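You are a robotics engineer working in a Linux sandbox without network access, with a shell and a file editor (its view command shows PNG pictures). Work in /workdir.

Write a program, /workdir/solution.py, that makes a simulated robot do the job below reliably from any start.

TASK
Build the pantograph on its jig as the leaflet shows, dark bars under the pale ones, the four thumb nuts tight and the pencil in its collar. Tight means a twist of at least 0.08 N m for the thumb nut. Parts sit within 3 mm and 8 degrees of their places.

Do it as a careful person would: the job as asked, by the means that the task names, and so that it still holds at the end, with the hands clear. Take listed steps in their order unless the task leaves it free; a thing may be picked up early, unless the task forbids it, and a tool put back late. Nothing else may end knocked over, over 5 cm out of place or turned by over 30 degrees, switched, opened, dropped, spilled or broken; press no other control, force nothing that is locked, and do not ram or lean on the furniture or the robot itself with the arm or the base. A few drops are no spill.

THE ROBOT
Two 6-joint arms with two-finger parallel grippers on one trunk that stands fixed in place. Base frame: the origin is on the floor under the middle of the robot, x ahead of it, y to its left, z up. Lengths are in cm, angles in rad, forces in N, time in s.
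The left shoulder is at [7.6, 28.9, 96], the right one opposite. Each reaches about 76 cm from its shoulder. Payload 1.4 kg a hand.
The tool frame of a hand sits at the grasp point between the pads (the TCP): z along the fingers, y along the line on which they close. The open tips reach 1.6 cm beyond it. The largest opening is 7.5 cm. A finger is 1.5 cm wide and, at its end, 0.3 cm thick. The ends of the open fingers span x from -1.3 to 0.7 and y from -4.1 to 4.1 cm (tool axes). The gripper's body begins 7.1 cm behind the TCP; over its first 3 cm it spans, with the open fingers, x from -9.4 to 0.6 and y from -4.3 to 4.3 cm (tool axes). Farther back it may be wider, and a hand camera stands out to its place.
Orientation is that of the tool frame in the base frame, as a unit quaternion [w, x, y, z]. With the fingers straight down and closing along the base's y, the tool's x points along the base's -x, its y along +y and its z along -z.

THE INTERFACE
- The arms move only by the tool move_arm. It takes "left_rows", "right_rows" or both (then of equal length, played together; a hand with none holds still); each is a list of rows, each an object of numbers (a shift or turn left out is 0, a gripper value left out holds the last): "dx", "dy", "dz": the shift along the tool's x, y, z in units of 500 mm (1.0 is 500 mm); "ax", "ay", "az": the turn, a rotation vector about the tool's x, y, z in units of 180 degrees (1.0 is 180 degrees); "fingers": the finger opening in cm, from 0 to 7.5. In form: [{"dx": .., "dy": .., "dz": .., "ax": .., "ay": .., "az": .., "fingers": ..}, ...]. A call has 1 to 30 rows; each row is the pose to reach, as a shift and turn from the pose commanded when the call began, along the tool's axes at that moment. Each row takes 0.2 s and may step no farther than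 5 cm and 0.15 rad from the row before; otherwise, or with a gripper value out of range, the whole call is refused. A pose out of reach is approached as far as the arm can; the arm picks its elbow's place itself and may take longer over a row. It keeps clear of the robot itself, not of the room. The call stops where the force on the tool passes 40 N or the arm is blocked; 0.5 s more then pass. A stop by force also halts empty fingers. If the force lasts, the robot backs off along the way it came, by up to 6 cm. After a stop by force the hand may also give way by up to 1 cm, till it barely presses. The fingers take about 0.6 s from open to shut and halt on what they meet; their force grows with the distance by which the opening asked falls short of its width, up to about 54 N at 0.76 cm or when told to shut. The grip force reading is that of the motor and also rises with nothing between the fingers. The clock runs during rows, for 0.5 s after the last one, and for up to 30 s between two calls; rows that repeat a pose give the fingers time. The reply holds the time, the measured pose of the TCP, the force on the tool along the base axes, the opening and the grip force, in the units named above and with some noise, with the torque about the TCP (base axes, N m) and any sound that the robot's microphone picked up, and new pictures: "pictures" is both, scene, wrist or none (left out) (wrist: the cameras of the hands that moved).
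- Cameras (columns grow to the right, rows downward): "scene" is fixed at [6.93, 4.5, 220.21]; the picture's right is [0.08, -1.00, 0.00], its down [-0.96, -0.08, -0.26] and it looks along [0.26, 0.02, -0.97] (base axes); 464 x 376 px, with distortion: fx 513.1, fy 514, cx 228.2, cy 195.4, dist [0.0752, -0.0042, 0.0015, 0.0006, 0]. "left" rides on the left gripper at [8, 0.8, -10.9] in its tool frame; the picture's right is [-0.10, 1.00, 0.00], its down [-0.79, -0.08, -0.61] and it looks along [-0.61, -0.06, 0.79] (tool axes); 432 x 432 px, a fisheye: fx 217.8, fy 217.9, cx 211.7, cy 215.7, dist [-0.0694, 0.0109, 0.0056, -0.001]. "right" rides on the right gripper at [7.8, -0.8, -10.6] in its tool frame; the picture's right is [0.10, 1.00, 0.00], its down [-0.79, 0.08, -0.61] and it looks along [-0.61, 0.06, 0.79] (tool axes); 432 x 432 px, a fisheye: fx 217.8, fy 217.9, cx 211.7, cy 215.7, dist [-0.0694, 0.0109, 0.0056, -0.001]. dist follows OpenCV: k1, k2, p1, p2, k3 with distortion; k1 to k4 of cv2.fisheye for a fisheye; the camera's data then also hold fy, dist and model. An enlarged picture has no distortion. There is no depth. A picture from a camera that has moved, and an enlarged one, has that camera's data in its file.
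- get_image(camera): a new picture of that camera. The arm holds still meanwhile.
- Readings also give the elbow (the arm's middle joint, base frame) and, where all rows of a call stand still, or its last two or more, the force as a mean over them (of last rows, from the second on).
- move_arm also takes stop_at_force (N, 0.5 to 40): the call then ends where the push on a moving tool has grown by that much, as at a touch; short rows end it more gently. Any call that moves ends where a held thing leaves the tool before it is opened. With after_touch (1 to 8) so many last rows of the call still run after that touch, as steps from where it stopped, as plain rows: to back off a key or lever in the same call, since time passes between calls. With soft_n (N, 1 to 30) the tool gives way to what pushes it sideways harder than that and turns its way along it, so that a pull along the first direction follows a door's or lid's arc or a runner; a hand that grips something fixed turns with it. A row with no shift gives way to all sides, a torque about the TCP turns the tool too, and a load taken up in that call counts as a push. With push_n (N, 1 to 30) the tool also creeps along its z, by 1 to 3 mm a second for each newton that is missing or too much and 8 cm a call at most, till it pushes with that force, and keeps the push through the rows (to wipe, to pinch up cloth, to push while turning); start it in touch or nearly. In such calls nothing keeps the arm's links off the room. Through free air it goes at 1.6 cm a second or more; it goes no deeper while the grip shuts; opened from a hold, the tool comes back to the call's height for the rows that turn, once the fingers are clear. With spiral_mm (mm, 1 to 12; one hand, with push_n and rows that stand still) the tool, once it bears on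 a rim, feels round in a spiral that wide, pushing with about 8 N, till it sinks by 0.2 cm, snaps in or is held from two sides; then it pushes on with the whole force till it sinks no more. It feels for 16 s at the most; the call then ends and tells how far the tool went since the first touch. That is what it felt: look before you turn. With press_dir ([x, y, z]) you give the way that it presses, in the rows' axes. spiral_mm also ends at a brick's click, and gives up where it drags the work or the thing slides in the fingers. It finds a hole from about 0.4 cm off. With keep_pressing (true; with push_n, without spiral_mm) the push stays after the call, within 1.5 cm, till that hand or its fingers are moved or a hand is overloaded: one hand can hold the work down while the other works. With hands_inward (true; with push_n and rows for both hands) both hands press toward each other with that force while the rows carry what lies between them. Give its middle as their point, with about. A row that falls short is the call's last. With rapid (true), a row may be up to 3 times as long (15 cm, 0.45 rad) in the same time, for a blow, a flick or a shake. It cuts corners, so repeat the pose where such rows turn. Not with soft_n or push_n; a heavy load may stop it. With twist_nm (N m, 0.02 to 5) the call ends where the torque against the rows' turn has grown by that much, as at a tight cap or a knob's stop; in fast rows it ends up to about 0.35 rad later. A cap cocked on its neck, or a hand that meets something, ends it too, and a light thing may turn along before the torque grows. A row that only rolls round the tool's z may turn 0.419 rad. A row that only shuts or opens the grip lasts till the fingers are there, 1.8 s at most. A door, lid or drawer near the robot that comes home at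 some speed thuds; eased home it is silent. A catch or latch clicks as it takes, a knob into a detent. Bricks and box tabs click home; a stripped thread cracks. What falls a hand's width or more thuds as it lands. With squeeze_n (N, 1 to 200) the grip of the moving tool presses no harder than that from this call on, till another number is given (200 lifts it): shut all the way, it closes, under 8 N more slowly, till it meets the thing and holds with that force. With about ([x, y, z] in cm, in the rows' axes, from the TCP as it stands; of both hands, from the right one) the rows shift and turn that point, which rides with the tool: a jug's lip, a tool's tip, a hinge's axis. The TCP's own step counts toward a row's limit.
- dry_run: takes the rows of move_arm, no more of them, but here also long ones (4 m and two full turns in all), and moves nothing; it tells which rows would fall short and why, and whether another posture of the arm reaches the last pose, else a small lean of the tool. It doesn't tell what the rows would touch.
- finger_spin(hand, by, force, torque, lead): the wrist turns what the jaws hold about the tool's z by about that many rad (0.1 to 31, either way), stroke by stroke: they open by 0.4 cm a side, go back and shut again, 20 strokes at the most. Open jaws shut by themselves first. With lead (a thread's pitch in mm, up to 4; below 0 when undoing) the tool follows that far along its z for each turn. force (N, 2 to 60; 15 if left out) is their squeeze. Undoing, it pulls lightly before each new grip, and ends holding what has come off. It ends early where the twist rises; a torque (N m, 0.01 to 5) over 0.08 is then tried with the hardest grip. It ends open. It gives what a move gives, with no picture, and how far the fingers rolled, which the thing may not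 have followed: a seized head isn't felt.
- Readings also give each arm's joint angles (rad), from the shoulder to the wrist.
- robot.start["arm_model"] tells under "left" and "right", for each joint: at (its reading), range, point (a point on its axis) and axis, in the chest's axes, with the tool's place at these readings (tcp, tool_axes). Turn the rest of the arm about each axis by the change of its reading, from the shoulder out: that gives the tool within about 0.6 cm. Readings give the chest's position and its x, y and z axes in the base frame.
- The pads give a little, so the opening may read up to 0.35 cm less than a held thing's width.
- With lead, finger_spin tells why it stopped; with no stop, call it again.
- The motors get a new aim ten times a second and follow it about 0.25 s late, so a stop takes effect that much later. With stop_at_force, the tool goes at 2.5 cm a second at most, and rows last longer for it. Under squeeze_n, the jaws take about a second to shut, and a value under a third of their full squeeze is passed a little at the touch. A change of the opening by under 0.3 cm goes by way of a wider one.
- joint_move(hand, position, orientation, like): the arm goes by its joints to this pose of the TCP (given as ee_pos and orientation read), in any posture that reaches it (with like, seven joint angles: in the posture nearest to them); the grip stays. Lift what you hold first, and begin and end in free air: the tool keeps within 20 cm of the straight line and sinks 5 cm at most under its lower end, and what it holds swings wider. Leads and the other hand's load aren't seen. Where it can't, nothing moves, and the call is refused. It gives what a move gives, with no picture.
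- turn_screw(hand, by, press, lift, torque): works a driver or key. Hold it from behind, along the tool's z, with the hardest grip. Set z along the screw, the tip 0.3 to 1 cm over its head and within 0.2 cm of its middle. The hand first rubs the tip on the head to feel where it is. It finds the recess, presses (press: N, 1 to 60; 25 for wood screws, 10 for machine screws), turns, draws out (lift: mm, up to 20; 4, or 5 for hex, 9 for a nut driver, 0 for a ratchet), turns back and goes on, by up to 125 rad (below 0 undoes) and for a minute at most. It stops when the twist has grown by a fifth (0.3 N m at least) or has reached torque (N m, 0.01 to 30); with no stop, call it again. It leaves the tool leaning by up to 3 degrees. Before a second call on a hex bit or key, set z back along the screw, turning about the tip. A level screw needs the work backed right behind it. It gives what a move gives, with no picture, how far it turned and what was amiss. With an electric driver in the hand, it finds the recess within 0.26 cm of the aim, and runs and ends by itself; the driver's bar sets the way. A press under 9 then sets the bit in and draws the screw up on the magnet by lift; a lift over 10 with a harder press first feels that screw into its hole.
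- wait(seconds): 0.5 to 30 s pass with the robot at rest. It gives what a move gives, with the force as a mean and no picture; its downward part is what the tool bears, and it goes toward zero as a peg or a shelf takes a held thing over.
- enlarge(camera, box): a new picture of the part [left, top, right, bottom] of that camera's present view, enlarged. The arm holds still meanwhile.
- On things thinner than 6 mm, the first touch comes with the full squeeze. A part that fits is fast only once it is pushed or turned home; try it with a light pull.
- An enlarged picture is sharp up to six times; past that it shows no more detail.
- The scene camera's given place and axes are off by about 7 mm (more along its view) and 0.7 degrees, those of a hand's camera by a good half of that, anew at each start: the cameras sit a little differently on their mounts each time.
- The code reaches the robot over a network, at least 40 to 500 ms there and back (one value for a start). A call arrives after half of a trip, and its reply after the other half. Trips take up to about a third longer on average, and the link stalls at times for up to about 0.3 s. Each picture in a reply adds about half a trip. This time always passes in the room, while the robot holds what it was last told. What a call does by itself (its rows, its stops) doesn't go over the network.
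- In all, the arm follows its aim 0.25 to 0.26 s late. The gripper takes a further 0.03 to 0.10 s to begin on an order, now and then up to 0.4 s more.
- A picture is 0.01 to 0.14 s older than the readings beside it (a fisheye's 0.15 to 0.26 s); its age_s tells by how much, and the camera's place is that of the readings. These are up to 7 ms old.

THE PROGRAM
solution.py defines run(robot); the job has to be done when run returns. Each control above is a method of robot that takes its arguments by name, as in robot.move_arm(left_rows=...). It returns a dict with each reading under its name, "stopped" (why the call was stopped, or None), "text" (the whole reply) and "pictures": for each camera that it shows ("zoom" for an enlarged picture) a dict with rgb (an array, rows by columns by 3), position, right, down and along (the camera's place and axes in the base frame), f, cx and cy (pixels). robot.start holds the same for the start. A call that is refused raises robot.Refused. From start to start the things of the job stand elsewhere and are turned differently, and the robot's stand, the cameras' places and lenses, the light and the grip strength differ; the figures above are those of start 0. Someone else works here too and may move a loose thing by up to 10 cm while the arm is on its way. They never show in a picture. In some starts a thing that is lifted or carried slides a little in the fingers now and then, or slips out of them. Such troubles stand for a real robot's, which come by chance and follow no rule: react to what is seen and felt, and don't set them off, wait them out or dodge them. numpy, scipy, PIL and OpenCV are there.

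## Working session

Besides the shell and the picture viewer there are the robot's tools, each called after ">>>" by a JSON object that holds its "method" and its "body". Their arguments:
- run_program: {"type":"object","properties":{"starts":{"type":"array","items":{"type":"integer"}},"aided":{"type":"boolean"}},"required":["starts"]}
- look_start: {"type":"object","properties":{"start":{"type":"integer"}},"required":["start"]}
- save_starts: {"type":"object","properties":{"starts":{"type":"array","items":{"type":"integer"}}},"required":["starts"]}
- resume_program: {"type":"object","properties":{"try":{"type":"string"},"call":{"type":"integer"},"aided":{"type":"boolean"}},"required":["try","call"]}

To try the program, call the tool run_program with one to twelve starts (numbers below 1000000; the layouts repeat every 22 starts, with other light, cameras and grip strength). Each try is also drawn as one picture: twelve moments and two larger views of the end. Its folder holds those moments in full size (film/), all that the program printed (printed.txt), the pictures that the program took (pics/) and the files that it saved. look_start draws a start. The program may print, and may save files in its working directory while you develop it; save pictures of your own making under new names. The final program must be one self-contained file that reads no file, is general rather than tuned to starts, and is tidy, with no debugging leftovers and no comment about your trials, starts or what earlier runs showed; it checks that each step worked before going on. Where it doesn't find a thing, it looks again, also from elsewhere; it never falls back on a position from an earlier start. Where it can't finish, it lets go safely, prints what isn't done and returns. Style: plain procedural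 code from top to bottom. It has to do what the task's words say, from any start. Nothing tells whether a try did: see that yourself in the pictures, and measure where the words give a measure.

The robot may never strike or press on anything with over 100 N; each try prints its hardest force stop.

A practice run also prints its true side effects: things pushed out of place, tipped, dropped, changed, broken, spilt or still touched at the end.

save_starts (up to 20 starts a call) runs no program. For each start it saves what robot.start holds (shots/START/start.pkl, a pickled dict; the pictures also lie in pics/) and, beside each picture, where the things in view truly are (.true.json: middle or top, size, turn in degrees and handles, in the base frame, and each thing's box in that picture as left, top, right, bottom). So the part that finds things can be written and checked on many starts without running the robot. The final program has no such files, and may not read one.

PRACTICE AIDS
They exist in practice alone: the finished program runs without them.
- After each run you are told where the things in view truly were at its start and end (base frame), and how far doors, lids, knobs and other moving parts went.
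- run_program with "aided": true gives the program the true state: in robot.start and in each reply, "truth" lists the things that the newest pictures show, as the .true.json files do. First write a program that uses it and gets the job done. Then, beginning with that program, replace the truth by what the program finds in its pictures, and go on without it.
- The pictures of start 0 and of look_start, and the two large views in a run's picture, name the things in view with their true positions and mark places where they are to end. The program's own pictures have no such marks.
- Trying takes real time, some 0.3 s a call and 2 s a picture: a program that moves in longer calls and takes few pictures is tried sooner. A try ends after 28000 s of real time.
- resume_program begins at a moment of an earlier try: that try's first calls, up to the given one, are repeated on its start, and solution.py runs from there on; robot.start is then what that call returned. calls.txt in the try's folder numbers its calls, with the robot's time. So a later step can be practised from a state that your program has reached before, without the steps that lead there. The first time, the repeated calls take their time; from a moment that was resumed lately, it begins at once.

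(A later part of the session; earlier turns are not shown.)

>>> {"method": "run_program", "body": {"starts": [88,90,92,93,95,97,99,103,104,105,106,108], "aided": true}}

```text
start 88: the program crashed; ended at 0 s after 0 calls; force stops 0; side effects: none; picture: runs/017_start88/film.png
truly, at the start (base frame, cm): pantograph jig middle [45.7, -3.0, 76.5], turned -90.0 degrees; pivot post middle [61.1, -36.0, 76.3], turned 0.0 degrees; pivot post middle [27.4, -21.7, 76.3], turned -33.0 degrees; pivot post middle [61.8, -16.8, 76.3], turned 169.0 degrees; pivot post middle [42.0, -26.7, 76.3], turned -129.0 degrees; long dark bar middle [39.1, 29.3, 75.7], turned 10.0 degrees; short dark bar middle [37.5, 39.2, 75.7], turned 10.0 degrees; short pale bar middle [40.0, 24.4, 75.7], turned 10.0 degrees; long pale bar middle [38.3, 34.3, 76.4], turned 10.0 degrees; red pencil stub middle [59.7, -26.3, 78.7], turned 117.0 degrees; thumb nut middle [30.1, -8.2, 74.7], turned 99.0 degrees; thumb nut middle [33.5, -25.4, 74.7], turned -172.0 degrees; thumb nut middle [48.8, -29.0, 74.7], turned -79.0 degrees; thumb nut middle [30.0, -2.9, 74.7], turned -134.0 degrees; bar rest middle [38.7, 31.8, 74.7], turned -80.0 degrees
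truly, at the end (base frame, cm): pantograph jig middle [45.7, -3.0, 76.5], turned -90.0 degrees; pivot post middle [61.1, -36.0, 76.3], turned 0.0 degrees; pivot post middle [27.4, -21.7, 76.3], turned -33.0 degrees; pivot post middle [61.8, -16.8, 76.3], turned 169.0 degrees; pivot post middle [42.0, -26.7, 76.3], turned -129.0 degrees; long dark bar middle [39.1, 29.3, 75.7], turned 10.0 degrees; short dark bar middle [37.5, 39.2, 75.7], turned 10.0 degrees; short pale bar middle [40.0, 24.4, 75.7], turned 10.0 degrees; long pale bar middle [38.3, 34.3, 76.4], turned 10.0 degrees; red pencil stub middle [59.7, -26.3, 78.7], turned 117.0 degrees; thumb nut middle [30.1, -8.2, 74.7], turned 99.0 degrees; thumb nut middle [33.5, -25.4, 74.7], turned -172.0 degrees; thumb nut middle [48.8, -29.0, 74.7], turned -79.0 degrees; thumb nut middle [30.0, -2.9, 74.7], turned -134.0 degrees; bar rest middle [38.7, 31.8, 74.7], turned -80.0 degrees
Traceback (most recent call last):
  File "solution.py", line 1873, in run
    try: _run(Proxy(robot))
         ~~~~^^^^^^^^^^^^^^
  File "solution.py", line 1762, in run
    begin(robot)
    ~~~~~^^^^^^^
  File "solution.py", line 1778, in begin
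    INJ['p'] = INJ_MODES[INJ['rng'].integers(len(INJ_MODES))]; INJ['skip'] = set(); say('MODE', INJ['p'])
                                                                                    ~~~^^^^^^^^^^^^^^^^^^
  File "solution.py", line 1812, in say
    def say(*a): DEV['troubles'] = DEV.get('troubles', 0) + (str(a[0]) == 'TROUBLE'); print(f"[{DEV['n']} {DEV['t']:.0f}s]", *a, file=open('say.txt', 'a'))
                                                                                      ~~~~~^^^^^^^^^^^^^^^^^^^^^^^^^^^^^^^^^^^^^^^^^^^^^^^^^^^^^^^^^^^^^^^^
TypeError: print() got an unexpected keyword argument 'file'

During handling of the above exception, another exception occurred:

Traceback (most recent call last):
  File "solution.py", line 1874, in run
    except Exception: say(traceback.format_exc()); print(traceback.format_exc()[-100:])
                      ~~~^^^^^^^^^^^^^^^^^^^^^^^^
  File "solution.py", line 1812, in say
    def say(*a): DEV['troubles'] = DEV.get('troubles', 0) + (str(a[0]) == 'TROUBLE'); print(f"[{DEV['n']} {DEV['t']:.0f}s]", *a, file=open('say.txt', 'a'))
                                                                                      ~~~~~^^^^^^^^^^^^^^^^^^^^^^^^^^^^^^^^^^^^^^^^^^^^^^^^^^^^^^^^^^^^^^^^
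TypeError: print() got an unexpected keyword argument 'file'

During handling of the above exception, another exception occurred:

Traceback (most recent call last):
  File "solution.py", line 1876, in run
    say('wall', time.time() - t0, 'cpu', time.process_time())
    ~~~^^^^^^^^^^^^^^^^^^^^^^^^^^^^^^^^^^^^^^^^^^^^^^^^^^^^^^
  File "solution.py", line 1812, in say
    def say(*a): DEV['troubles'] = DEV.get('troubles', 0) + (str(a[0]) == 'TROUBLE'); print(f"[{DEV['n']} {DEV['t']:.0f}s]", *a, file=open('say.txt', 'a'))
                                                                                      ~~~~~^^^^^^^^^^^^^^^^^^^^^^^^^^^^^^^^^^^^^^^^^^^^^^^^^^^^^^^^^^^^^^^^
TypeError: print() got an unexpected keyword argument 'file'

start 90: the program crashed; ended at 0 s after 0 calls; force stops 0; side effects: none; picture: runs/017_start90/film.png
truly, at the start (base frame, cm): pantograph jig middle [55.7, -23.0, 76.5], turned -90.0 degrees; pivot post middle [39.0, -19.9, 76.3], turned -111.0 degrees; pivot post middle [39.5, -57.1, 76.3], turned -34.0 degrees; pivot post middle [70.2, -41.2, 76.3], turned 113.0 degrees; pivot post middle [50.0, -46.5, 76.3], turned 15.0 degrees; long dark bar middle [51.8, 10.9, 75.7], turned 33.0 degrees; short dark bar middle [46.4, 19.3, 75.7], turned 33.0 degrees; short pale bar middle [54.5, 6.7, 75.7], turned 33.0 degrees; long pale bar middle [49.1, 15.1, 76.4], turned 33.0 degrees; red pencil stub middle [73.3, -48.2, 78.7], turned 112.0 degrees; thumb nut middle [55.3, -47.6, 74.7], turned -5.0 degrees; thumb nut middle [45.7, -52.1, 74.7], turned 23.0 degrees; thumb nut middle [39.8, -24.2, 74.7], turned -42.0 degrees; thumb nut middle [64.7, -47.5, 74.7], turned -154.0 degrees; bar rest middle [50.5, 13.0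, 74.7], turned -57.0 degrees
truly, at the end (base frame, cm): pantograph jig middle [55.7, -23.0, 76.5], turned -90.0 degrees; pivot post middle [39.0, -19.9, 76.3], turned -111.0 degrees; pivot post middle [39.5, -57.1, 76.3], turned -34.0 degrees; pivot post middle [70.2, -41.2, 76.3], turned 113.0 degrees; pivot post middle [50.0, -46.5, 76.3], turned 15.0 degrees; long dark bar middle [51.8, 10.9, 75.7], turned 33.0 degrees; short dark bar middle [46.4, 19.3, 75.7], turned 33.0 degrees; short pale bar middle [54.5, 6.7, 75.7], turned 33.0 degrees; long pale bar middle [49.1, 15.1, 76.4], turned 33.0 degrees; red pencil stub middle [73.3, -48.2, 78.7], turned 112.0 degrees; thumb nut middle [55.3, -47.6, 74.7], turned -5.0 degrees; thumb nut middle [45.7, -52.1, 74.7], turned 23.0 degrees; thumb nut middle [39.8, -24.2, 74.7], turned -42.0 degrees; thumb nut middle [64.7, -47.5, 74.7], turned -154.0 degrees; bar rest middle [50.5, 13.0, 74.7], turned -57.0 degrees
Traceback (most recent call last):
  File "solution.py", line 1873, in run
    try: _run(Proxy(robot))
         ~~~~^^^^^^^^^^^^^^
  File "solution.py", line 1762, in run
    begin(robot)
    ~~~~~^^^^^^^
  File "solution.py", line 1778, in begin
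    INJ['p'] = INJ_MODES[INJ['rng'].integers(len(INJ_MODES))]; INJ['skip'] = set(); say('MODE', INJ['p'])
                                                                                    ~~~^^^^^^^^^^^^^^^^^^
  File "solution.py", line 1812, in say
    def say(*a): DEV['troubles'] = DEV.get('troubles', 0) + (str(a[0]) == 'TROUBLE'); print(f"[{DEV['n']} {DEV['t']:.0f}s]", *a, file=open('say.txt', 'a'))
                                                                                      ~~~~~^^^^^^^^^^^^^^^^^^^^^^^^^^^^^^^^^^^^^^^^^^^^^^^^^^^^^^^^^^^^^^^^
TypeError: print() got an unexpected keyword argument 'file'

During handling of the above exception, another exception occurred:

Traceback (most recent call last):
  File "solution.py", line 1874, in run
    except Exception: say(traceback.format_exc()); print(traceback.format_exc()[-100:])
                      ~~~^^^^^^^^^^^^^^^^^^^^^^^^
  File "solution.py", line 1812, in say
    def say(*a): DEV['troubles'] = DEV.get('troubles', 0) + (str(a[0]) == 'TROUBLE'); print(f"[{DEV['n']} {DEV['t']:.0f}s]", *a, file=open('say.txt', 'a'))
                                                                                      ~~~~~^^^^^^^^^^^^^^^^^^^^^^^^^^^^^^^^^^^^^^^^^^^^^^^^^^^^^^^^^^^^^^^^
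TypeError: print() got an unexpected keyword argument 'file'

During handling of the above exception, another exception occurred:

Traceback (most recent call last):
  File "solution.py", line 1876, in run
    say('wall', time.time() - t0, 'cpu', time.process_time())
    ~~~^^^^^^^^^^^^^^^^^^^^^^^^^^^^^^^^^^^^^^^^^^^^^^^^^^^^^^
  File "solution.py", line 1812, in say
    def say(*a): DEV['troubles'] = DEV.get('troubles', 0) + (str(a[0]) == 'TROUBLE'); print(f"[{DEV['n']} {DEV['t']:.0f}s]", *a, file=open('say.txt', 'a'))
                                                                                      ~~~~~^^^^^^^^^^^^^^^^^^^^^^^^^^^^^^^^^^^^^^^^^^^^^^^^^^^^^^^^^^^^^^^^
TypeError: print() got an unexpected keyword argument 'file'

start 92: the program crashed; ended at 0 s after 0 calls; force stops 0; side effects: none; picture: runs/017_start92/film.png
truly, at the start (base frame, cm): pantograph jig middle [45.7, -3.0, 76.5], turned -90.0 degrees; pivot post middle [68.9, -37.0, 76.3], turned -145.0 degrees; pivot post middle [34.1, -37.5, 76.3], turned -143.0 degrees; pivot post middle [50.4, -37.2, 76.3], turned 180.0 degrees; pivot post middle [71.2, -33.1, 76.3], turned -74.0 degrees; long dark bar middle [42.4, 30.2, 75.7], turned -24.0 degrees; short dark bar middle [46.5, 39.3, 75.7], turned -24.0 degrees; short pale bar middle [40.3, 25.7, 75.7], turned -24.0 degrees; long pale bar middle [44.4, 34.8, 76.4], turned -24.0 degrees; red pencil stub middle [53.9, -25.6, 78.7], turned 91.0 degrees; thumb nut middle [52.3, -31.3, 74.7], turned -161.0 degrees; thumb nut middle [40.3, -28.4, 74.7], turned 62.0 degrees; thumb nut middle [29.3, -31.0, 74.7], turned -169.0 degrees; bar rest middle [43.4, 32.5, 74.7], turned -114.0 degrees; pencil block middle [53.9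, -25.7, 76.0], turned 91.0 degrees
truly, at the end (base frame, cm): pantograph jig middle [45.7, -3.0, 76.5], turned -90.0 degrees; pivot post middle [68.9, -37.0, 76.3], turned -145.0 degrees; pivot post middle [34.1, -37.5, 76.3], turned -143.0 degrees; pivot post middle [50.4, -37.2, 76.3], turned 180.0 degrees; pivot post middle [71.2, -33.1, 76.3], turned -74.0 degrees; long dark bar middle [42.4, 30.2, 75.7], turned -24.0 degrees; short dark bar middle [46.5, 39.3, 75.7], turned -24.0 degrees; short pale bar middle [40.3, 25.7, 75.7], turned -24.0 degrees; long pale bar middle [44.4, 34.8, 76.4], turned -24.0 degrees; red pencil stub middle [53.9, -25.6, 78.7], turned 91.0 degrees; thumb nut middle [52.3, -31.3, 74.7], turned -161.0 degrees; thumb nut middle [40.3, -28.4, 74.7], turned 62.0 degrees; thumb nut middle [29.3, -31.0, 74.7], turned -169.0 degrees; bar rest middle [43.4, 32.5, 74.7], turned -114.0 degrees; pencil block middle [53.9, -25.7, 76.0], turned 91.0 degrees
Traceback (most recent call last):
  File "solution.py", line 1873, in run
    try: _run(Proxy(robot))
         ~~~~^^^^^^^^^^^^^^
  File "solution.py", line 1762, in run
    begin(robot)
    ~~~~~^^^^^^^
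  File "solution.py", line 1778, in begin
    INJ['p'] = INJ_MODES[INJ['rng'].integers(len(INJ_MODES))]; INJ['skip'] = set(); say('MODE', INJ['p'])
                                                                                    ~~~^^^^^^^^^^^^^^^^^^
  File "solution.py", line 1812, in say
    def say(*a): DEV['troubles'] = DEV.get('troubles', 0) + (str(a[0]) == 'TROUBLE'); print(f"[{DEV['n']} {DEV['t']:.0f}s]", *a, file=open('say.txt', 'a'))
                                                                                      ~~~~~^^^^^^^^^^^^^^^^^^^^^^^^^^^^^^^^^^^^^^^^^^^^^^^^^^^^^^^^^^^^^^^^
TypeError: print() got an unexpected keyword argument 'file'

During handling of the above exception, another exception occurred:

Traceback (most recent call last):
  File "solution.py", line 1874, in run
    except Exception: say(traceback.format_exc()); print(traceback.format_exc()[-100:])
                      ~~~^^^^^^^^^^^^^^^^^^^^^^^^
  File "solution.py", line 1812, in say
    def say(*a): DEV['troubles'] = DEV.get('troubles', 0) + (str(a[0]) == 'TROUBLE'); print(f"[{DEV['n']} {DEV['t']:.0f}s]", *a, file=open('say.txt', 'a'))
                                                                                      ~~~~~^^^^^^^^^^^^^^^^^^^^^^^^^^^^^^^^^^^^^^^^^^^^^^^^^^^^^^^^^^^^^^^^
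TypeError: print() got an unexpected keyword argument 'file'

During handling of the above exception, another exception occurred:

Traceback (most recent call last):
  File "solution.py", line 1876, in run
    say('wall', time.time() - t0, 'cpu', time.process_time())
    ~~~^^^^^^^^^^^^^^^^^^^^^^^^^^^^^^^^^^^^^^^^^^^^^^^^^^^^^^
  File "solution.py", line 1812, in say
    def say(*a): DEV['troubles'] = DEV.get('troubles', 0) + (str(a[0]) == 'TROUBLE'); print(f"[{DEV['n']} {DEV['t']:.0f}s]", *a, file=open('say.txt', 'a'))
                                                                                      ~~~~~^^^^^^^^^^^^^^^^^^^^^^^^^^^^^^^^^^^^^^^^^^^^^^^^^^^^^^^^^^^^^^^^
TypeError: print() got an unexpected keyword argument 'file'

start 93: the program crashed; ended at 0 s after 0 calls; force stops 0; side effects: none; picture: runs/017_start93/film.png
truly, at the start (base frame, cm): pantograph jig middle [45.7, 27.0, 76.5], turned -90.0 degrees; pivot post middle [28.5, 38.1, 76.3], turned -25.0 degrees; pivot post middle [29.0, 21.8, 76.3], turned -148.0 degrees; pivot post middle [64.8, -2.8, 76.3], turned 133.0 degrees; pivot post middle [56.0, -4.3, 76.3], turned 167.0 degrees; long dark bar middle [42.7, 55.7, 75.7], turned -12.0 degrees; short dark bar middle [44.8, 65.5, 75.7], turned -12.0 degrees; short pale bar middle [41.6, 50.8, 75.7], turned -12.0 degrees; long pale bar middle [43.7, 60.6, 76.4], turned -12.0 degrees; red pencil stub middle [64.9, 8.4, 78.7], turned 94.0 degrees; thumb nut middle [41.7, 4.6, 74.7], turned -57.0 degrees; thumb nut middle [46.9, 2.8, 74.7], turned 34.0 degrees; thumb nut middle [37.2, -1.3, 74.7], turned 20.0 degrees; thumb nut middle [51.4, -2.0, 74.7], turned 109.0 degrees; bar rest middle [43.2, 58.1, 74.7],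 turned -102.0 degrees; leaflet middle [71.8, 40.4, 87.3], turned -98.0 degrees
truly, at the end (base frame, cm): pantograph jig middle [45.7, 27.0, 76.5], turned -90.0 degrees; pivot post middle [28.5, 38.1, 76.3], turned -25.0 degrees; pivot post middle [29.0, 21.8, 76.3], turned -148.0 degrees; pivot post middle [64.8, -2.8, 76.3], turned 133.0 degrees; pivot post middle [56.0, -4.3, 76.3], turned 167.0 degrees; long dark bar middle [42.7, 55.7, 75.7], turned -12.0 degrees; short dark bar middle [44.8, 65.5, 75.7], turned -12.0 degrees; short pale bar middle [41.6, 50.8, 75.7], turned -12.0 degrees; long pale bar middle [43.7, 60.6, 76.4], turned -12.0 degrees; red pencil stub middle [64.9, 8.4, 78.7], turned 94.0 degrees; thumb nut middle [41.7, 4.6, 74.7], turned -57.0 degrees; thumb nut middle [46.9, 2.8, 74.7], turned 34.0 degrees; thumb nut middle [37.2, -1.3, 74.7], turned 20.0 degrees; thumb nut middle [51.4, -2.0, 74.7], turned 109.0 degrees; bar rest middle [43.2, 58.1, 74.7], turned -102.0 degrees; leaflet middle [71.8, 40.4, 87.3], turned -98.0 degrees
Traceback (most recent call last):
  File "solution.py", line 1873, in run
    try: _run(Proxy(robot))
         ~~~~^^^^^^^^^^^^^^
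  File "solution.py", line 1762, in run
    begin(robot)
    ~~~~~^^^^^^^
  File "solution.py", line 1778, in begin
    INJ['p'] = INJ_MODES[INJ['rng'].integers(len(INJ_MODES))]; INJ['skip'] = set(); say('MODE', INJ['p'])
                                                                                    ~~~^^^^^^^^^^^^^^^^^^
  File "solution.py", line 1812, in say
    def say(*a): DEV['troubles'] = DEV.get('troubles', 0) + (str(a[0]) == 'TROUBLE'); print(f"[{DEV['n']} {DEV['t']:.0f}s]", *a, file=open('say.txt', 'a'))
                                                                                      ~~~~~^^^^^^^^^^^^^^^^^^^^^^^^^^^^^^^^^^^^^^^^^^^^^^^^^^^^^^^^^^^^^^^^
TypeError: print() got an unexpected keyword argument 'file'

During handling of the above exception, another exception occurred:

Traceback (most recent call last):
  File "solution.py", line 1874, in run
    except Exception: say(traceback.format_exc()); print(traceback.format_exc()[-100:])
                      ~~~^^^^^^^^^^^^^^^^^^^^^^^^
  File "solution.py", line 1812, in say
    def say(*a): DEV['troubles'] = DEV.get('troubles', 0) + (str(a[0]) == 'TROUBLE'); print(f"[{DEV['n']} {DEV['t']:.0f}s]", *a, file=open('say.txt', 'a'))
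                                                                                      ~~~~~^^^^^^^^^^^^^^^^^^^^^^^^^^^^^^^^^^^^^^^^^^^^^^^^^^^^^^^^^^^^^^^^
TypeError: print() got an unexpected keyword argument 'file'

During handling of the above exception, another exception occurred:

Traceback (most recent call last):
  File "solution.py", line 1876, in run
    say('wall', time.time() - t0, 'cpu', time.process_time())
    ~~~^^^^^^^^^^^^^^^^^^^^^^^^^^^^^^^^^^^^^^^^^^^^^^^^^^^^^^
  File "solution.py", line 1812, in say
    def say(*a): DEV['troubles'] = DEV.get('troubles', 0) + (str(a[0]) == 'TROUBLE'); print(f"[{DEV['n']} {DEV['t']:.0f}s]", *a, file=open('say.txt', 'a'))
                                                                                      ~~~~~^^^^^^^^^^^^^^^^^^^^^^^^^^^^^^^^^^^^^^^^^^^^^^^^^^^^^^^^^^^^^^^^
TypeError: print() got an unexpected keyword argument 'file'

start 95: the program crashed; ended at 0 s after 0 calls; force stops 0; side effects: none; picture: runs/017_start95/film.png
truly, at the start (base frame, cm): pantograph jig middle [40.5, -2.0, 76.5], turned 84.0 degrees; pivot post middle [43.7, -34.3, 76.3], turned 64.0 degrees; pivot post middle [23.2, -25.4, 76.3], turned 20.0 degrees; pivot post middle [51.9, -36.1, 76.3], turned 162.0 degrees; pivot post middle [56.9, -9.0, 76.3], turned -131.0 degrees; long dark bar middle [39.7, 26.0, 75.7], turned 0.0 degrees; short dark bar middle [39.7, 36.0, 75.7], turned 0.0 degrees; short pale bar middle [39.7, 21.0, 75.7], turned 0.0 degrees; long pale bar middle [34.7, 41.8, 75.0], turned 6.0 degrees; red pencil stub middle [64.4, -27.7, 78.7], turned 78.0 degrees; thumb nut middle [41.0, -28.0, 74.7], turned 68.0 degrees; thumb nut middle [22.6, -18.5, 74.7], turned -136.0 degrees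; thumb nut middle [33.7, -35.5, 74.7], turned 70.0 degrees; thumb nut middle [28.0, -28.2, 74.7], turned 143.0 degrees; bar rest middle [39.7, 28.5, 74.7], turned -90.0 degrees; pencil block middle [64.4, -27.8, 76.0], turned 78.0 degrees
truly, at the end (base frame, cm): pantograph jig middle [40.5, -2.0, 76.5], turned 84.0 degrees; pivot post middle [43.7, -34.3, 76.3], turned 64.0 degrees; pivot post middle [23.2, -25.4, 76.3], turned 20.0 degrees; pivot post middle [51.9, -36.1, 76.3], turned 162.0 degrees; pivot post middle [56.9, -9.0, 76.3], turned -131.0 degrees; long dark bar middle [39.7, 26.0, 75.7], turned 0.0 degrees; short dark bar middle [39.7, 36.0, 75.7], turned 0.0 degrees; short pale bar middle [39.7, 21.0, 75.7], turned 0.0 degrees; long pale bar middle [34.7, 41.8, 75.0], turned 6.0 degrees; red pencil stub middle [64.4, -27.7, 78.7], turned 78.0 degrees; thumb nut middle [41.0, -28.0, 74.7], turned 68.0 degrees; thumb nut middle [22.6, -18.5, 74.7], turned -136.0 degrees; thumb nut middle [33.7, -35.5, 74.7], turned 70.0 degrees; thumb nut middle [28.0, -28.2, 74.7], turned 143.0 degrees; bar rest middle [39.7, 28.5, 74.7], turned -90.0 degrees; pencil block middle [64.4, -27.8, 76.0], turned 78.0 degrees
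Traceback (most recent call last):
  File "solution.py", line 1873, in run
    try: _run(Proxy(robot))
         ~~~~^^^^^^^^^^^^^^
  File "solution.py", line 1762, in run
    begin(robot)
    ~~~~~^^^^^^^
  File "solution.py", line 1778, in begin
    INJ['p'] = INJ_MODES[INJ['rng'].integers(len(INJ_MODES))]; INJ['skip'] = set(); say('MODE', INJ['p'])
                                                                                    ~~~^^^^^^^^^^^^^^^^^^
  File "solution.py", line 1812, in say
    def say(*a): DEV['troubles'] = DEV.get('troubles', 0) + (str(a[0]) == 'TROUBLE'); print(f"[{DEV['n']} {DEV['t']:.0f}s]", *a, file=open('say.txt', 'a'))
                                                                                      ~~~~~^^^^^^^^^^^^^^^^^^^^^^^^^^^^^^^^^^^^^^^^^^^^^^^^^^^^^^^^^^^^^^^^
TypeError: print() got an unexpected keyword argument 'file'

During handling of the above exception, another exception occurred:

Traceback (most recent call last):
  File "solution.py", line 1874, in run
    except Exception: say(traceback.format_exc()); print(traceback.format_exc()[-100:])
                      ~~~^^^^^^^^^^^^^^^^^^^^^^^^
  File "solution.py", line 1812, in say
    def say(*a): DEV['troubles'] = DEV.get('troubles', 0) + (str(a[0]) == 'TROUBLE'); print(f"[{DEV['n']} {DEV['t']:.0f}s]", *a, file=open('say.txt', 'a'))
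                                                                                      ~~~~~^^^^^^^^^^^^^^^^^^^^^^^^^^^^^^^^^^^^^^^^^^^^^^^^^^^^^^^^^^^^^^^^
TypeError: print() got an unexpected keyword argument 'file'

During handling of the above exception, another exception occurred:

Traceback (most recent call last):
  File "solution.py", line 1876, in run
    say('wall', time.time() - t0, 'cpu', time.process_time())
    ~~~^^^^^^^^^^^^^^^^^^^^^^^^^^^^^^^^^^^^^^^^^^^^^^^^^^^^^^
  File "solution.py", line 1812, in say
    def say(*a): DEV['troubles'] = DEV.get('troubles', 0) + (str(a[0]) == 'TROUBLE'); print(f"[{DEV['n']} {DEV['t']:.0f}s]", *a, file=open('say.txt', 'a'))
                                                                                      ~~~~~^^^^^^^^^^^^^^^^^^^^^^^^^^^^^^^^^^^^^^^^^^^^^^^^^^^^^^^^^^^^^^^^
TypeError: print() got an unexpected keyword argument 'file'

start 97: the program crashed; ended at 0 s after 0 calls; force stops 0; side effects: none; picture: runs/017_start97/film.png
truly, at the start (base frame, cm): pantograph jig middle [45.7, -3.0, 76.5], turned -90.0 degrees; pivot post middle [28.1, -28.2, 76.3], turned -139.0 degrees; pivot post middle [45.7, -32.6, 76.3], turned 20.0 degrees; pivot post middle [40.4, -29.1, 76.3], turned 139.0 degrees; pivot post middle [47.1, -28.5, 76.3], turned -90.0 degrees; long dark bar middle [44.4, 25.1, 75.7], turned -7.0 degrees; short dark bar middle [45.6, 35.1, 75.7], turned -7.0 degrees; short pale bar middle [43.8, 20.2, 75.7], turned -7.0 degrees; long pale bar middle [50.4, 42.2, 75.0], turned -168.0 degrees; red pencil stub middle [62.9, -29.0, 78.7], turned 81.0 degrees; thumb nut middle [30.5, -36.2, 74.7], turned -47.0 degrees; thumb nut middle [36.0, -32.4, 74.7], turned -171.0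 degrees; thumb nut middle [50.5, -37.2, 74.7], turned -177.0 degrees; thumb nut middle [53.5, -25.0, 74.7], turned -11.0 degrees; address label middle [49.2, 54.5, 81.5], turned -90.0 degrees; bar rest middle [44.7, 27.6, 74.7], turned -97.0 degrees
truly, at the end (base frame, cm): pantograph jig middle [45.7, -3.0, 76.5], turned -90.0 degrees; pivot post middle [28.1, -28.2, 76.3], turned -139.0 degrees; pivot post middle [45.7, -32.6, 76.3], turned 20.0 degrees; pivot post middle [40.4, -29.1, 76.3], turned 139.0 degrees; pivot post middle [47.1, -28.5, 76.3], turned -90.0 degrees; long dark bar middle [44.4, 25.1, 75.7], turned -7.0 degrees; short dark bar middle [45.6, 35.1, 75.7], turned -7.0 degrees; short pale bar middle [43.8, 20.2, 75.7], turned -7.0 degrees; long pale bar middle [50.4, 42.2, 75.0], turned -168.0 degrees; red pencil stub middle [62.9, -29.0, 78.7], turned 81.0 degrees; thumb nut middle [30.5, -36.2, 74.7], turned -47.0 degrees; thumb nut middle [36.0, -32.4, 74.7], turned -171.0 degrees; thumb nut middle [50.5, -37.2, 74.7], turned -177.0 degrees; thumb nut middle [53.5, -25.0, 74.7], turned -11.0 degrees; address label middle [49.2, 54.5, 81.5], turned -90.0 degrees; bar rest middle [44.7, 27.6, 74.7], turned -97.0 degrees
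Traceback (most recent call last):
  File "solution.py", line 1873, in run
    try: _run(Proxy(robot))
         ~~~~^^^^^^^^^^^^^^
  File "solution.py", line 1762, in run
    begin(robot)
    ~~~~~^^^^^^^
  File "solution.py", line 1778, in begin
    INJ['p'] = INJ_MODES[INJ['rng'].integers(len(INJ_MODES))]; INJ['skip'] = set(); say('MODE', INJ['p'])
                                                                                    ~~~^^^^^^^^^^^^^^^^^^
  File "solution.py", line 1812, in say
    def say(*a): DEV['troubles'] = DEV.get('troubles', 0) + (str(a[0]) == 'TROUBLE'); print(f"[{DEV['n']} {DEV['t']:.0f}s]", *a, file=open('say.txt', 'a'))
                                                                                      ~~~~~^^^^^^^^^^^^^^^^^^^^^^^^^^^^^^^^^^^^^^^^^^^^^^^^^^^^^^^^^^^^^^^^
TypeError: print() got an unexpected keyword argument 'file'

During handling of the above exception, another exception occurred:

Traceback (most recent call last):
  File "solution.py", line 1874, in run
    except Exception: say(traceback.format_exc()); print(traceback.format_exc()[-100:])
                      ~~~^^^^^^^^^^^^^^^^^^^^^^^^
  File "solution.py", line 1812, in say
    def say(*a): DEV['troubles'] = DEV.get('troubles', 0) + (str(a[0]) == 'TROUBLE'); print(f"[{DEV['n']} {DEV['t']:.0f}s]", *a, file=open('say.txt', 'a'))
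                                                                                      ~~~~~^^^^^^^^^^^^^^^^^^^^^^^^^^^^^^^^^^^^^^^^^^^^^^^^^^^^^^^^^^^^^^^^
TypeError: print() got an unexpected keyword argument 'file'

During handling of the above exception, another exception occurred:

Traceback (most recent call last):
  File "solution.py", line 1876, in run
    say('wall', time.time() - t0, 'cpu', time.process_time())
    ~~~^^^^^^^^^^^^^^^^^^^^^^^^^^^^^^^^^^^^^^^^^^^^^^^^^^^^^^
  File "solution.py", line 1812, in say
    def say(*a): DEV['troubles'] = DEV.get('troubles', 0) + (str(a[0]) == 'TROUBLE'); print(f"[{DEV['n']} {DEV['t']:.0f}s]", *a, file=open('say.txt', 'a'))
                                                                                      ~~~~~^^^^^^^^^^^^^^^^^^^^^^^^^^^^^^^^^^^^^^^^^^^^^^^^^^^^^^^^^^^^^^^^
TypeError: print() got an unexpected keyword argument 'file'

start 99: the program crashed; ended at 0 s after 0 calls; force stops 0; side effects: none; picture: runs/017_start99/film.png
truly, at the start (base frame, cm): pantograph jig middle [52.0, 0.3, 76.5], turned 88.0 degrees; pivot post middle [44.4, -26.7, 76.3], turned -60.0 degrees; pivot post middle [42.9, -31.8, 76.3], turned 128.0 degrees; pivot post middle [51.1, -21.2, 76.3], turned -33.0 degrees; pivot post middle [56.6, -25.6, 76.3], turned 54.0 degrees; long dark bar middle [50.3, 35.2, 75.7], turned 14.0 degrees; short dark bar middle [47.9, 44.9, 75.7], turned 14.0 degrees; short pale bar middle [51.5, 30.3, 75.7], turned 14.0 degrees; long pale bar middle [49.1, 40.1, 76.4], turned 14.0 degrees; red pencil stub middle [63.3, -22.4, 78.7], turned 94.0 degrees; thumb nut middle [38.8, -26.1, 74.7], turned -119.0 degrees; thumb nut middle [52.3, -31.1, 74.7], turned -96.0 degrees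; thumb nut middle [31.3, -29.7, 74.7], turned 99.0 degrees; thumb nut middle [32.1, -19.3, 74.7], turned -109.0 degrees; bar rest middle [49.7, 37.6, 74.7], turned -76.0 degrees
truly, at the end (base frame, cm): pantograph jig middle [52.0, 0.3, 76.5], turned 88.0 degrees; pivot post middle [44.4, -26.7, 76.3], turned -60.0 degrees; pivot post middle [42.9, -31.8, 76.3], turned 128.0 degrees; pivot post middle [51.1, -21.2, 76.3], turned -33.0 degrees; pivot post middle [56.6, -25.6, 76.3], turned 54.0 degrees; long dark bar middle [50.3, 35.2, 75.7], turned 14.0 degrees; short dark bar middle [47.9, 44.9, 75.7], turned 14.0 degrees; short pale bar middle [51.5, 30.3, 75.7], turned 14.0 degrees; long pale bar middle [49.1, 40.1, 76.4], turned 14.0 degrees; red pencil stub middle [63.3, -22.4, 78.7], turned 94.0 degrees; thumb nut middle [38.8, -26.1, 74.7], turned -119.0 degrees; thumb nut middle [52.3, -31.1, 74.7], turned -96.0 degrees; thumb nut middle [31.3, -29.7, 74.7], turned 99.0 degrees; thumb nut middle [32.1, -19.3, 74.7], turned -109.0 degrees; bar rest middle [49.7, 37.6, 74.7], turned -76.0 degrees
Traceback (most recent call last):
  File "solution.py", line 1873, in run
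    try: _run(Proxy(robot))
         ~~~~^^^^^^^^^^^^^^
  File "solution.py", line 1762, in run
    begin(robot)
    ~~~~~^^^^^^^
  File "solution.py", line 1778, in begin
    INJ['p'] = INJ_MODES[INJ['rng'].integers(len(INJ_MODES))]; INJ['skip'] = set(); say('MODE', INJ['p'])
                                                                                    ~~~^^^^^^^^^^^^^^^^^^
  File "solution.py", line 1812, in say
    def say(*a): DEV['troubles'] = DEV.get('troubles', 0) + (str(a[0]) == 'TROUBLE'); print(f"[{DEV['n']} {DEV['t']:.0f}s]", *a, file=open('say.txt', 'a'))
                                                                                      ~~~~~^^^^^^^^^^^^^^^^^^^^^^^^^^^^^^^^^^^^^^^^^^^^^^^^^^^^^^^^^^^^^^^^
TypeError: print() got an unexpected keyword argument 'file'

During handling of the above exception, another exception occurred:

Traceback (most recent call last):
  File "solution.py", line 1874, in run
    except Exception: say(traceback.format_exc()); print(traceback.format_exc()[-100:])
                      ~~~^^^^^^^^^^^^^^^^^^^^^^^^
  File "solution.py", line 1812, in say
    def say(*a): DEV['troubles'] = DEV.get('troubles', 0) + (str(a[0]) == 'TROUBLE'); print(f"[{DEV['n']} {DEV['t']:.0f}s]", *a, file=open('say.txt', 'a'))
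                                                                                      ~~~~~^^^^^^^^^^^^^^^^^^^^^^^^^^^^^^^^^^^^^^^^^^^^^^^^^^^^^^^^^^^^^^^^
TypeError: print() got an unexpected keyword argument 'file'

During handling of the above exception, another exception occurred:

Traceback (most recent call last):
  File "solution.py", line 1876, in run
    say('wall', time.time() - t0, 'cpu', time.process_time())
    ~~~^^^^^^^^^^^^^^^^^^^^^^^^^^^^^^^^^^^^^^^^^^^^^^^^^^^^^^
  File "solution.py", line 1812, in say
    def say(*a): DEV['troubles'] = DEV.get('troubles', 0) + (str(a[0]) == 'TROUBLE'); print(f"[{DEV['n']} {DEV['t']:.0f}s]", *a, file=open('say.txt', 'a'))
                                                                                      ~~~~~^^^^^^^^^^^^^^^^^^^^^^^^^^^^^^^^^^^^^^^^^^^^^^^^^^^^^^^^^^^^^^^^
TypeError: print() got an unexpected keyword argument 'file'

start 103: the program crashed; ended at 0 s after 0 calls; force stops 0; side effects: none; picture: runs/017_start103/film.png
truly, at the start (base frame, cm): pantograph jig middle [55.7, 7.0, 76.5], turned -90.0 degrees; pivot post middle [40.2, 10.8, 76.3], turned 36.0 degrees; pivot post middle [47.6, -23.9, 76.3], turned 81.0 degrees; pivot post middle [50.9, -20.1, 76.3], turned -113.0 degrees; pivot post middle [42.0, -18.2, 76.3], turned -62.0 degrees; long dark bar middle [53.6, 39.2, 75.7], turned 11.0 degrees; short dark bar middle [51.7, 49.0, 75.7], turned 11.0 degrees; short pale bar middle [54.5, 34.3, 75.7], turned 11.0 degrees; long pale bar middle [52.7, 44.1, 76.4], turned 11.0 degrees; red pencil stub middle [61.2, -15.8, 78.7], turned 96.0 degrees; thumb nut middle [70.5, -23.5, 74.7], turned 66.0 degrees; thumb nut middle [72.7, -18.4, 74.7], turned 59.0 degrees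; thumb nut middle [55.7, -18.4, 74.7], turned 18.0 degrees; thumb nut middle [40.6, 0.7, 74.7], turned 139.0 degrees; bar rest middle [53.1, 41.7, 74.7], turned -79.0 degrees; address label middle [59.2, 64.5, 81.5], turned -90.0 degrees
truly, at the end (base frame, cm): pantograph jig middle [55.7, 7.0, 76.5], turned -90.0 degrees; pivot post middle [40.2, 10.8, 76.3], turned 36.0 degrees; pivot post middle [47.6, -23.9, 76.3], turned 81.0 degrees; pivot post middle [50.9, -20.1, 76.3], turned -113.0 degrees; pivot post middle [42.0, -18.2, 76.3], turned -62.0 degrees; long dark bar middle [53.6, 39.2, 75.7], turned 11.0 degrees; short dark bar middle [51.7, 49.0, 75.7], turned 11.0 degrees; short pale bar middle [54.5, 34.3, 75.7], turned 11.0 degrees; long pale bar middle [52.7, 44.1, 76.4], turned 11.0 degrees; red pencil stub middle [61.2, -15.8, 78.7], turned 96.0 degrees; thumb nut middle [70.5, -23.5, 74.7], turned 66.0 degrees; thumb nut middle [72.7, -18.4, 74.7], turned 59.0 degrees; thumb nut middle [55.7, -18.4, 74.7], turned 18.0 degrees; thumb nut middle [40.6, 0.7, 74.7], turned 139.0 degrees; bar rest middle [53.1, 41.7, 74.7], turned -79.0 degrees; address label middle [59.2, 64.5, 81.5], turned -90.0 degrees
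Traceback (most recent call last):
  File "solution.py", line 1873, in run
    try: _run(Proxy(robot))
         ~~~~^^^^^^^^^^^^^^
  File "solution.py", line 1762, in run
    begin(robot)
    ~~~~~^^^^^^^
  File "solution.py", line 1778, in begin
    INJ['p'] = INJ_MODES[INJ['rng'].integers(len(INJ_MODES))]; INJ['skip'] = set(); say('MODE', INJ['p'])
                                                                                    ~~~^^^^^^^^^^^^^^^^^^
  File "solution.py", line 1812, in say
    def say(*a): DEV['troubles'] = DEV.get('troubles', 0) + (str(a[0]) == 'TROUBLE'); print(f"[{DEV['n']} {DEV['t']:.0f}s]", *a, file=open('say.txt', 'a'))
                                                                                      ~~~~~^^^^^^^^^^^^^^^^^^^^^^^^^^^^^^^^^^^^^^^^^^^^^^^^^^^^^^^^^^^^^^^^
TypeError: print() got an unexpected keyword argument 'file'

During handling of the above exception, another exception occurred:

Traceback (most recent call last):
  File "solution.py", line 1874, in run
    except Exception: say(traceback.format_exc()); print(traceback.format_exc()[-100:])
                      ~~~^^^^^^^^^^^^^^^^^^^^^^^^
  File "solution.py", line 1812, in say
    def say(*a): DEV['troubles'] = DEV.get('troubles', 0) + (str(a[0]) == 'TROUBLE'); print(f"[{DEV['n']} {DEV['t']:.0f}s]", *a, file=open('say.txt', 'a'))
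                                                                                      ~~~~~^^^^^^^^^^^^^^^^^^^^^^^^^^^^^^^^^^^^^^^^^^^^^^^^^^^^^^^^^^^^^^^^
TypeError: print() got an unexpected keyword argument 'file'

During handling of the above exception, another exception occurred:

Traceback (most recent call last):
  File "solution.py", line 1876, in run
    say('wall', time.time() - t0, 'cpu', time.process_time())
    ~~~^^^^^^^^^^^^^^^^^^^^^^^^^^^^^^^^^^^^^^^^^^^^^^^^^^^^^^
  File "solution.py", line 1812, in say
    def say(*a): DEV['troubles'] = DEV.get('troubles', 0) + (str(a[0]) == 'TROUBLE'); print(f"[{DEV['n']} {DEV['t']:.0f}s]", *a, file=open('say.txt', 'a'))
                                                                                      ~~~~~^^^^^^^^^^^^^^^^^^^^^^^^^^^^^^^^^^^^^^^^^^^^^^^^^^^^^^^^^^^^^^^^
TypeError: print() got an unexpected keyword argument 'file'

start 104: the program crashed; ended at 0 s after 0 calls; force stops 0; side effects: none; picture: runs/017_start104/film.png
truly, at the start (base frame, cm): pantograph jig middle [55.7, -8.0, 76.5], turned -90.0 degrees; pivot post middle [50.3, -39.6, 76.3], turned 108.0 degrees; pivot post middle [37.9, -28.6, 76.3], turned 111.0 degrees; pivot post middle [45.2, -37.9, 76.3], turned -43.0 degrees; pivot post middle [38.2, -33.0, 76.3], turned 44.0 degrees; long dark bar middle [60.6, 24.1, 75.7], turned 32.0 degrees; short dark bar middle [55.3, 32.7, 75.7], turned 32.0 degrees; short pale bar middle [63.2, 19.9, 75.7], turned 32.0 degrees; long pale bar middle [58.0, 28.4, 76.4], turned 32.0 degrees; red pencil stub middle [70.9, -38.1, 78.7], turned 61.0 degrees; thumb nut middle [39.8, -8.6, 74.7], turned -95.0 degrees; thumb nut middle [51.6, -31.7, 74.7], turned 140.0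 degrees; thumb nut middle [57.0, -37.5, 74.7], turned -15.0 degrees; thumb nut middle [44.4, -32.1, 74.7], turned -57.0 degrees; address label middle [59.2, 49.5, 81.5], turned -90.0 degrees; label feeder middle [61.8, 49.5, 77.7], turned -90.0 degrees
truly, at the end (base frame, cm): pantograph jig middle [55.7, -8.0, 76.5], turned -90.0 degrees; pivot post middle [50.3, -39.6, 76.3], turned 108.0 degrees; pivot post middle [37.9, -28.6, 76.3], turned 111.0 degrees; pivot post middle [45.2, -37.9, 76.3], turned -43.0 degrees; pivot post middle [38.2, -33.0, 76.3], turned 44.0 degrees; long dark bar middle [60.6, 24.1, 75.7], turned 32.0 degrees; short dark bar middle [55.3, 32.7, 75.7], turned 32.0 degrees; short pale bar middle [63.2, 19.9, 75.7], turned 32.0 degrees; long pale bar middle [58.0, 28.4, 76.4], turned 32.0 degrees; red pencil stub middle [70.9, -38.1, 78.7], turned 61.0 degrees; thumb nut middle [39.8, -8.6, 74.7], turned -95.0 degrees; thumb nut middle [51.6, -31.7, 74.7], turned 140.0 degrees; thumb nut middle [57.0, -37.5, 74.7], turned -15.0 degrees; thumb nut middle [44.4, -32.1, 74.7], turned -57.0 degrees; address label middle [59.2, 49.5, 81.5], turned -90.0 degrees; label feeder middle [61.8, 49.5, 77.7], turned -90.0 degrees
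Traceback (most recent call last):
  File "solution.py", line 1873, in run
    try: _run(Proxy(robot))
         ~~~~^^^^^^^^^^^^^^
  File "solution.py", line 1762, in run
    begin(robot)
    ~~~~~^^^^^^^
  File "solution.py", line 1778, in begin
    INJ['p'] = INJ_MODES[INJ['rng'].integers(len(INJ_MODES))]; INJ['skip'] = set(); say('MODE', INJ['p'])
                                                                                    ~~~^^^^^^^^^^^^^^^^^^
  File "solution.py", line 1812, in say
    def say(*a): DEV['troubles'] = DEV.get('troubles', 0) + (str(a[0]) == 'TROUBLE'); print(f"[{DEV['n']} {DEV['t']:.0f}s]", *a, file=open('say.txt', 'a'))
                                                                                      ~~~~~^^^^^^^^^^^^^^^^^^^^^^^^^^^^^^^^^^^^^^^^^^^^^^^^^^^^^^^^^^^^^^^^
TypeError: print() got an unexpected keyword argument 'file'

During handling of the above exception, another exception occurred:

Traceback (most recent call last):
  File "solution.py", line 1874, in run
    except Exception: say(traceback.format_exc()); print(traceback.format_exc()[-100:])
                      ~~~^^^^^^^^^^^^^^^^^^^^^^^^
  File "solution.py", line 1812, in say
    def say(*a): DEV['troubles'] = DEV.get('troubles', 0) + (str(a[0]) == 'TROUBLE'); print(f"[{DEV['n']} {DEV['t']:.0f}s]", *a, file=open('say.txt', 'a'))
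                                                                                      ~~~~~^^^^^^^^^^^^^^^^^^^^^^^^^^^^^^^^^^^^^^^^^^^^^^^^^^^^^^^^^^^^^^^^
TypeError: print() got an unexpected keyword argument 'file'

During handling of the above exception, another exception occurred:

Traceback (most recent call last):
  File "solution.py", line 1876, in run
    say('wall', time.time() - t0, 'cpu', time.process_time())
    ~~~^^^^^^^^^^^^^^^^^^^^^^^^^^^^^^^^^^^^^^^^^^^^^^^^^^^^^^
  File "solution.py", line 1812, in say
    def say(*a): DEV['troubles'] = DEV.get('troubles', 0) + (str(a[0]) == 'TROUBLE'); print(f"[{DEV['n']} {DEV['t']:.0f}s]", *a, file=open('say.txt', 'a'))
                                                                                      ~~~~~^^^^^^^^^^^^^^^^^^^^^^^^^^^^^^^^^^^^^^^^^^^^^^^^^^^^^^^^^^^^^^^^
TypeError: print() got an unexpected keyword argument 'file'

start 105: the program crashed; ended at 0 s after 0 calls; force stops 0; side effects: none; picture: runs/017_start105/film.png
truly, at the start (base frame, cm): pantograph jig middle [52.4, -14.5, 76.5], turned -91.0 degrees; pivot post middle [38.1, -23.2, 76.3], turned -94.0 degrees; pivot post middle [57.2, -47.7, 76.3], turned 145.0 degrees; pivot post middle [68.7, -26.2, 76.3], turned -48.0 degrees; pivot post middle [42.4, -47.6, 76.3], turned -146.0 degrees; long dark bar middle [55.6, 20.5, 75.7], turned 24.0 degrees; short dark bar middle [51.6, 29.6, 75.7], turned 24.0 degrees; short pale bar middle [57.6, 15.9, 75.7], turned 24.0 degrees; long pale bar middle [53.6, 25.0, 76.4], turned 24.0 degrees; red pencil stub middle [66.6, -39.7, 78.7], turned 100.0 degrees; thumb nut middle [36.2, -17.2, 74.7], turned 1.0 degrees; thumb nut middle [53.6, -38.4, 74.7], turned -147.0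 degrees; thumb nut middle [74.4, -38.0, 74.7], turned -179.0 degrees; thumb nut middle [65.0, -48.4, 74.7], turned -125.0 degrees; address label middle [59.2, 44.5, 81.5], turned -90.0 degrees; label feeder middle [61.8, 44.5, 77.7], turned -90.0 degrees
truly, at the end (base frame, cm): pantograph jig middle [52.4, -14.5, 76.5], turned -91.0 degrees; pivot post middle [38.1, -23.2, 76.3], turned -94.0 degrees; pivot post middle [57.2, -47.7, 76.3], turned 145.0 degrees; pivot post middle [68.7, -26.2, 76.3], turned -48.0 degrees; pivot post middle [42.4, -47.6, 76.3], turned -146.0 degrees; long dark bar middle [55.6, 20.5, 75.7], turned 24.0 degrees; short dark bar middle [51.6, 29.6, 75.7], turned 24.0 degrees; short pale bar middle [57.6, 15.9, 75.7], turned 24.0 degrees; long pale bar middle [53.6, 25.0, 76.4], turned 24.0 degrees; red pencil stub middle [66.6, -39.7, 78.7], turned 100.0 degrees; thumb nut middle [36.2, -17.2, 74.7], turned 1.0 degrees; thumb nut middle [53.6, -38.4, 74.7], turned -147.0 degrees; thumb nut middle [74.4, -38.0, 74.7], turned -179.0 degrees; thumb nut middle [65.0, -48.4, 74.7], turned -125.0 degrees; address label middle [59.2, 44.5, 81.5], turned -90.0 degrees; label feeder middle [61.8, 44.5, 77.7], turned -90.0 degrees
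Traceback (most recent call last):
  File "solution.py", line 1873, in run
    try: _run(Proxy(robot))
         ~~~~^^^^^^^^^^^^^^
  File "solution.py", line 1762, in run
    begin(robot)
    ~~~~~^^^^^^^
  File "solution.py", line 1778, in begin
    INJ['p'] = INJ_MODES[INJ['rng'].integers(len(INJ_MODES))]; INJ['skip'] = set(); say('MODE', INJ['p'])
                                                                                    ~~~^^^^^^^^^^^^^^^^^^
  File "solution.py", line 1812, in say
    def say(*a): DEV['troubles'] = DEV.get('troubles', 0) + (str(a[0]) == 'TROUBLE'); print(f"[{DEV['n']} {DEV['t']:.0f}s]", *a, file=open('say.txt', 'a'))
                                                                                      ~~~~~^^^^^^^^^^^^^^^^^^^^^^^^^^^^^^^^^^^^^^^^^^^^^^^^^^^^^^^^^^^^^^^^
TypeError: print() got an unexpected keyword argument 'file'

During handling of the above exception, another exception occurred:

Traceback (most recent call last):
  File "solution.py", line 1874, in run
    except Exception: say(traceback.format_exc()); print(traceback.format_exc()[-100:])
                      ~~~^^^^^^^^^^^^^^^^^^^^^^^^
  File "solution.py", line 1812, in say
    def say(*a): DEV['troubles'] = DEV.get('troubles', 0) + (str(a[0]) == 'TROUBLE'); print(f"[{DEV['n']} {DEV['t']:.0f}s]", *a, file=open('say.txt', 'a'))
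                                                                                      ~~~~~^^^^^^^^^^^^^^^^^^^^^^^^^^^^^^^^^^^^^^^^^^^^^^^^^^^^^^^^^^^^^^^^
TypeError: print() got an unexpected keyword argument 'file'

During handling of the above exception, another exception occurred:

Traceback (most recent call last):
  File "solution.py", line 1876, in run
    say('wall', time.time() - t0, 'cpu', time.process_time())
    ~~~^^^^^^^^^^^^^^^^^^^^^^^^^^^^^^^^^^^^^^^^^^^^^^^^^^^^^^
  File "solution.py", line 1812, in say
    def say(*a): DEV['troubles'] = DEV.get('troubles', 0) + (str(a[0]) == 'TROUBLE'); print(f"[{DEV['n']} {DEV['t']:.0f}s]", *a, file=open('say.txt', 'a'))
                                                                                      ~~~~~^^^^^^^^^^^^^^^^^^^^^^^^^^^^^^^^^^^^^^^^^^^^^^^^^^^^^^^^^^^^^^^^
TypeError: print() got an unexpected keyword argument 'file'

start 106: the program crashed; ended at 0 s after 0 calls; force stops 0; side effects: none; picture: runs/017_start106/film.png
truly, at the start (base frame, cm): pantograph jig middle [50.7, -3.0, 76.5], turned -90.0 degrees; pivot post middle [63.2, -30.6, 76.3], turned 132.0 degrees; pivot post middle [41.7, -27.2, 76.3], turned 141.0 degrees; pivot post middle [32.0, -36.8, 76.3], turned -144.0 degrees; pivot post middle [39.9, -37.6, 76.3], turned 40.0 degrees; long dark bar middle [51.3, 27.0, 75.7], turned -32.0 degrees; short dark bar middle [56.7, 35.4, 75.7], turned -32.0 degrees; short pale bar middle [48.6, 22.8, 75.7], turned -32.0 degrees; long pale bar middle [54.0, 31.2, 76.4], turned -32.0 degrees; red pencil stub middle [55.7, -31.1, 78.7], turned 115.0 degrees; thumb nut middle [35.2, 1.0, 74.7], turned -58.0 degrees; thumb nut middle [37.6, -25.8, 74.7], turned 88.0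 degrees; thumb nut middle [75.5, -34.5, 74.7], turned -123.0 degrees; thumb nut middle [35.8, -7.5, 74.7], turned -161.0 degrees; pencil block middle [55.7, -31.2, 76.0], turned 115.0 degrees; bar rest middle [52.7, 29.1, 74.7], turned -122.0 degrees
truly, at the end (base frame, cm): pantograph jig middle [50.7, -3.0, 76.5], turned -90.0 degrees; pivot post middle [63.2, -30.6, 76.3], turned 132.0 degrees; pivot post middle [41.7, -27.2, 76.3], turned 141.0 degrees; pivot post middle [32.0, -36.8, 76.3], turned -144.0 degrees; pivot post middle [39.9, -37.6, 76.3], turned 40.0 degrees; long dark bar middle [51.3, 27.0, 75.7], turned -32.0 degrees; short dark bar middle [56.7, 35.4, 75.7], turned -32.0 degrees; short pale bar middle [48.6, 22.8, 75.7], turned -32.0 degrees; long pale bar middle [54.0, 31.2, 76.4], turned -32.0 degrees; red pencil stub middle [55.7, -31.1, 78.7], turned 115.0 degrees; thumb nut middle [35.2, 1.0, 74.7], turned -58.0 degrees; thumb nut middle [37.6, -25.8, 74.7], turned 88.0 degrees; thumb nut middle [75.5, -34.5, 74.7], turned -123.0 degrees; thumb nut middle [35.8, -7.5, 74.7], turned -161.0 degrees; pencil block middle [55.7, -31.2, 76.0], turned 115.0 degrees; bar rest middle [52.7, 29.1, 74.7], turned -122.0 degrees
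Traceback (most recent call last):
  File "solution.py", line 1873, in run
    try: _run(Proxy(robot))
         ~~~~^^^^^^^^^^^^^^
  File "solution.py", line 1762, in run
    begin(robot)
    ~~~~~^^^^^^^
  File "solution.py", line 1778, in begin
    INJ['p'] = INJ_MODES[INJ['rng'].integers(len(INJ_MODES))]; INJ['skip'] = set(); say('MODE', INJ['p'])
                                                                                    ~~~^^^^^^^^^^^^^^^^^^
  File "solution.py", line 1812, in say
    def say(*a): DEV['troubles'] = DEV.get('troubles', 0) + (str(a[0]) == 'TROUBLE'); print(f"[{DEV['n']} {DEV['t']:.0f}s]", *a, file=open('say.txt', 'a'))
                                                                                      ~~~~~^^^^^^^^^^^^^^^^^^^^^^^^^^^^^^^^^^^^^^^^^^^^^^^^^^^^^^^^^^^^^^^^
TypeError: print() got an unexpected keyword argument 'file'

During handling of the above exception, another exception occurred:

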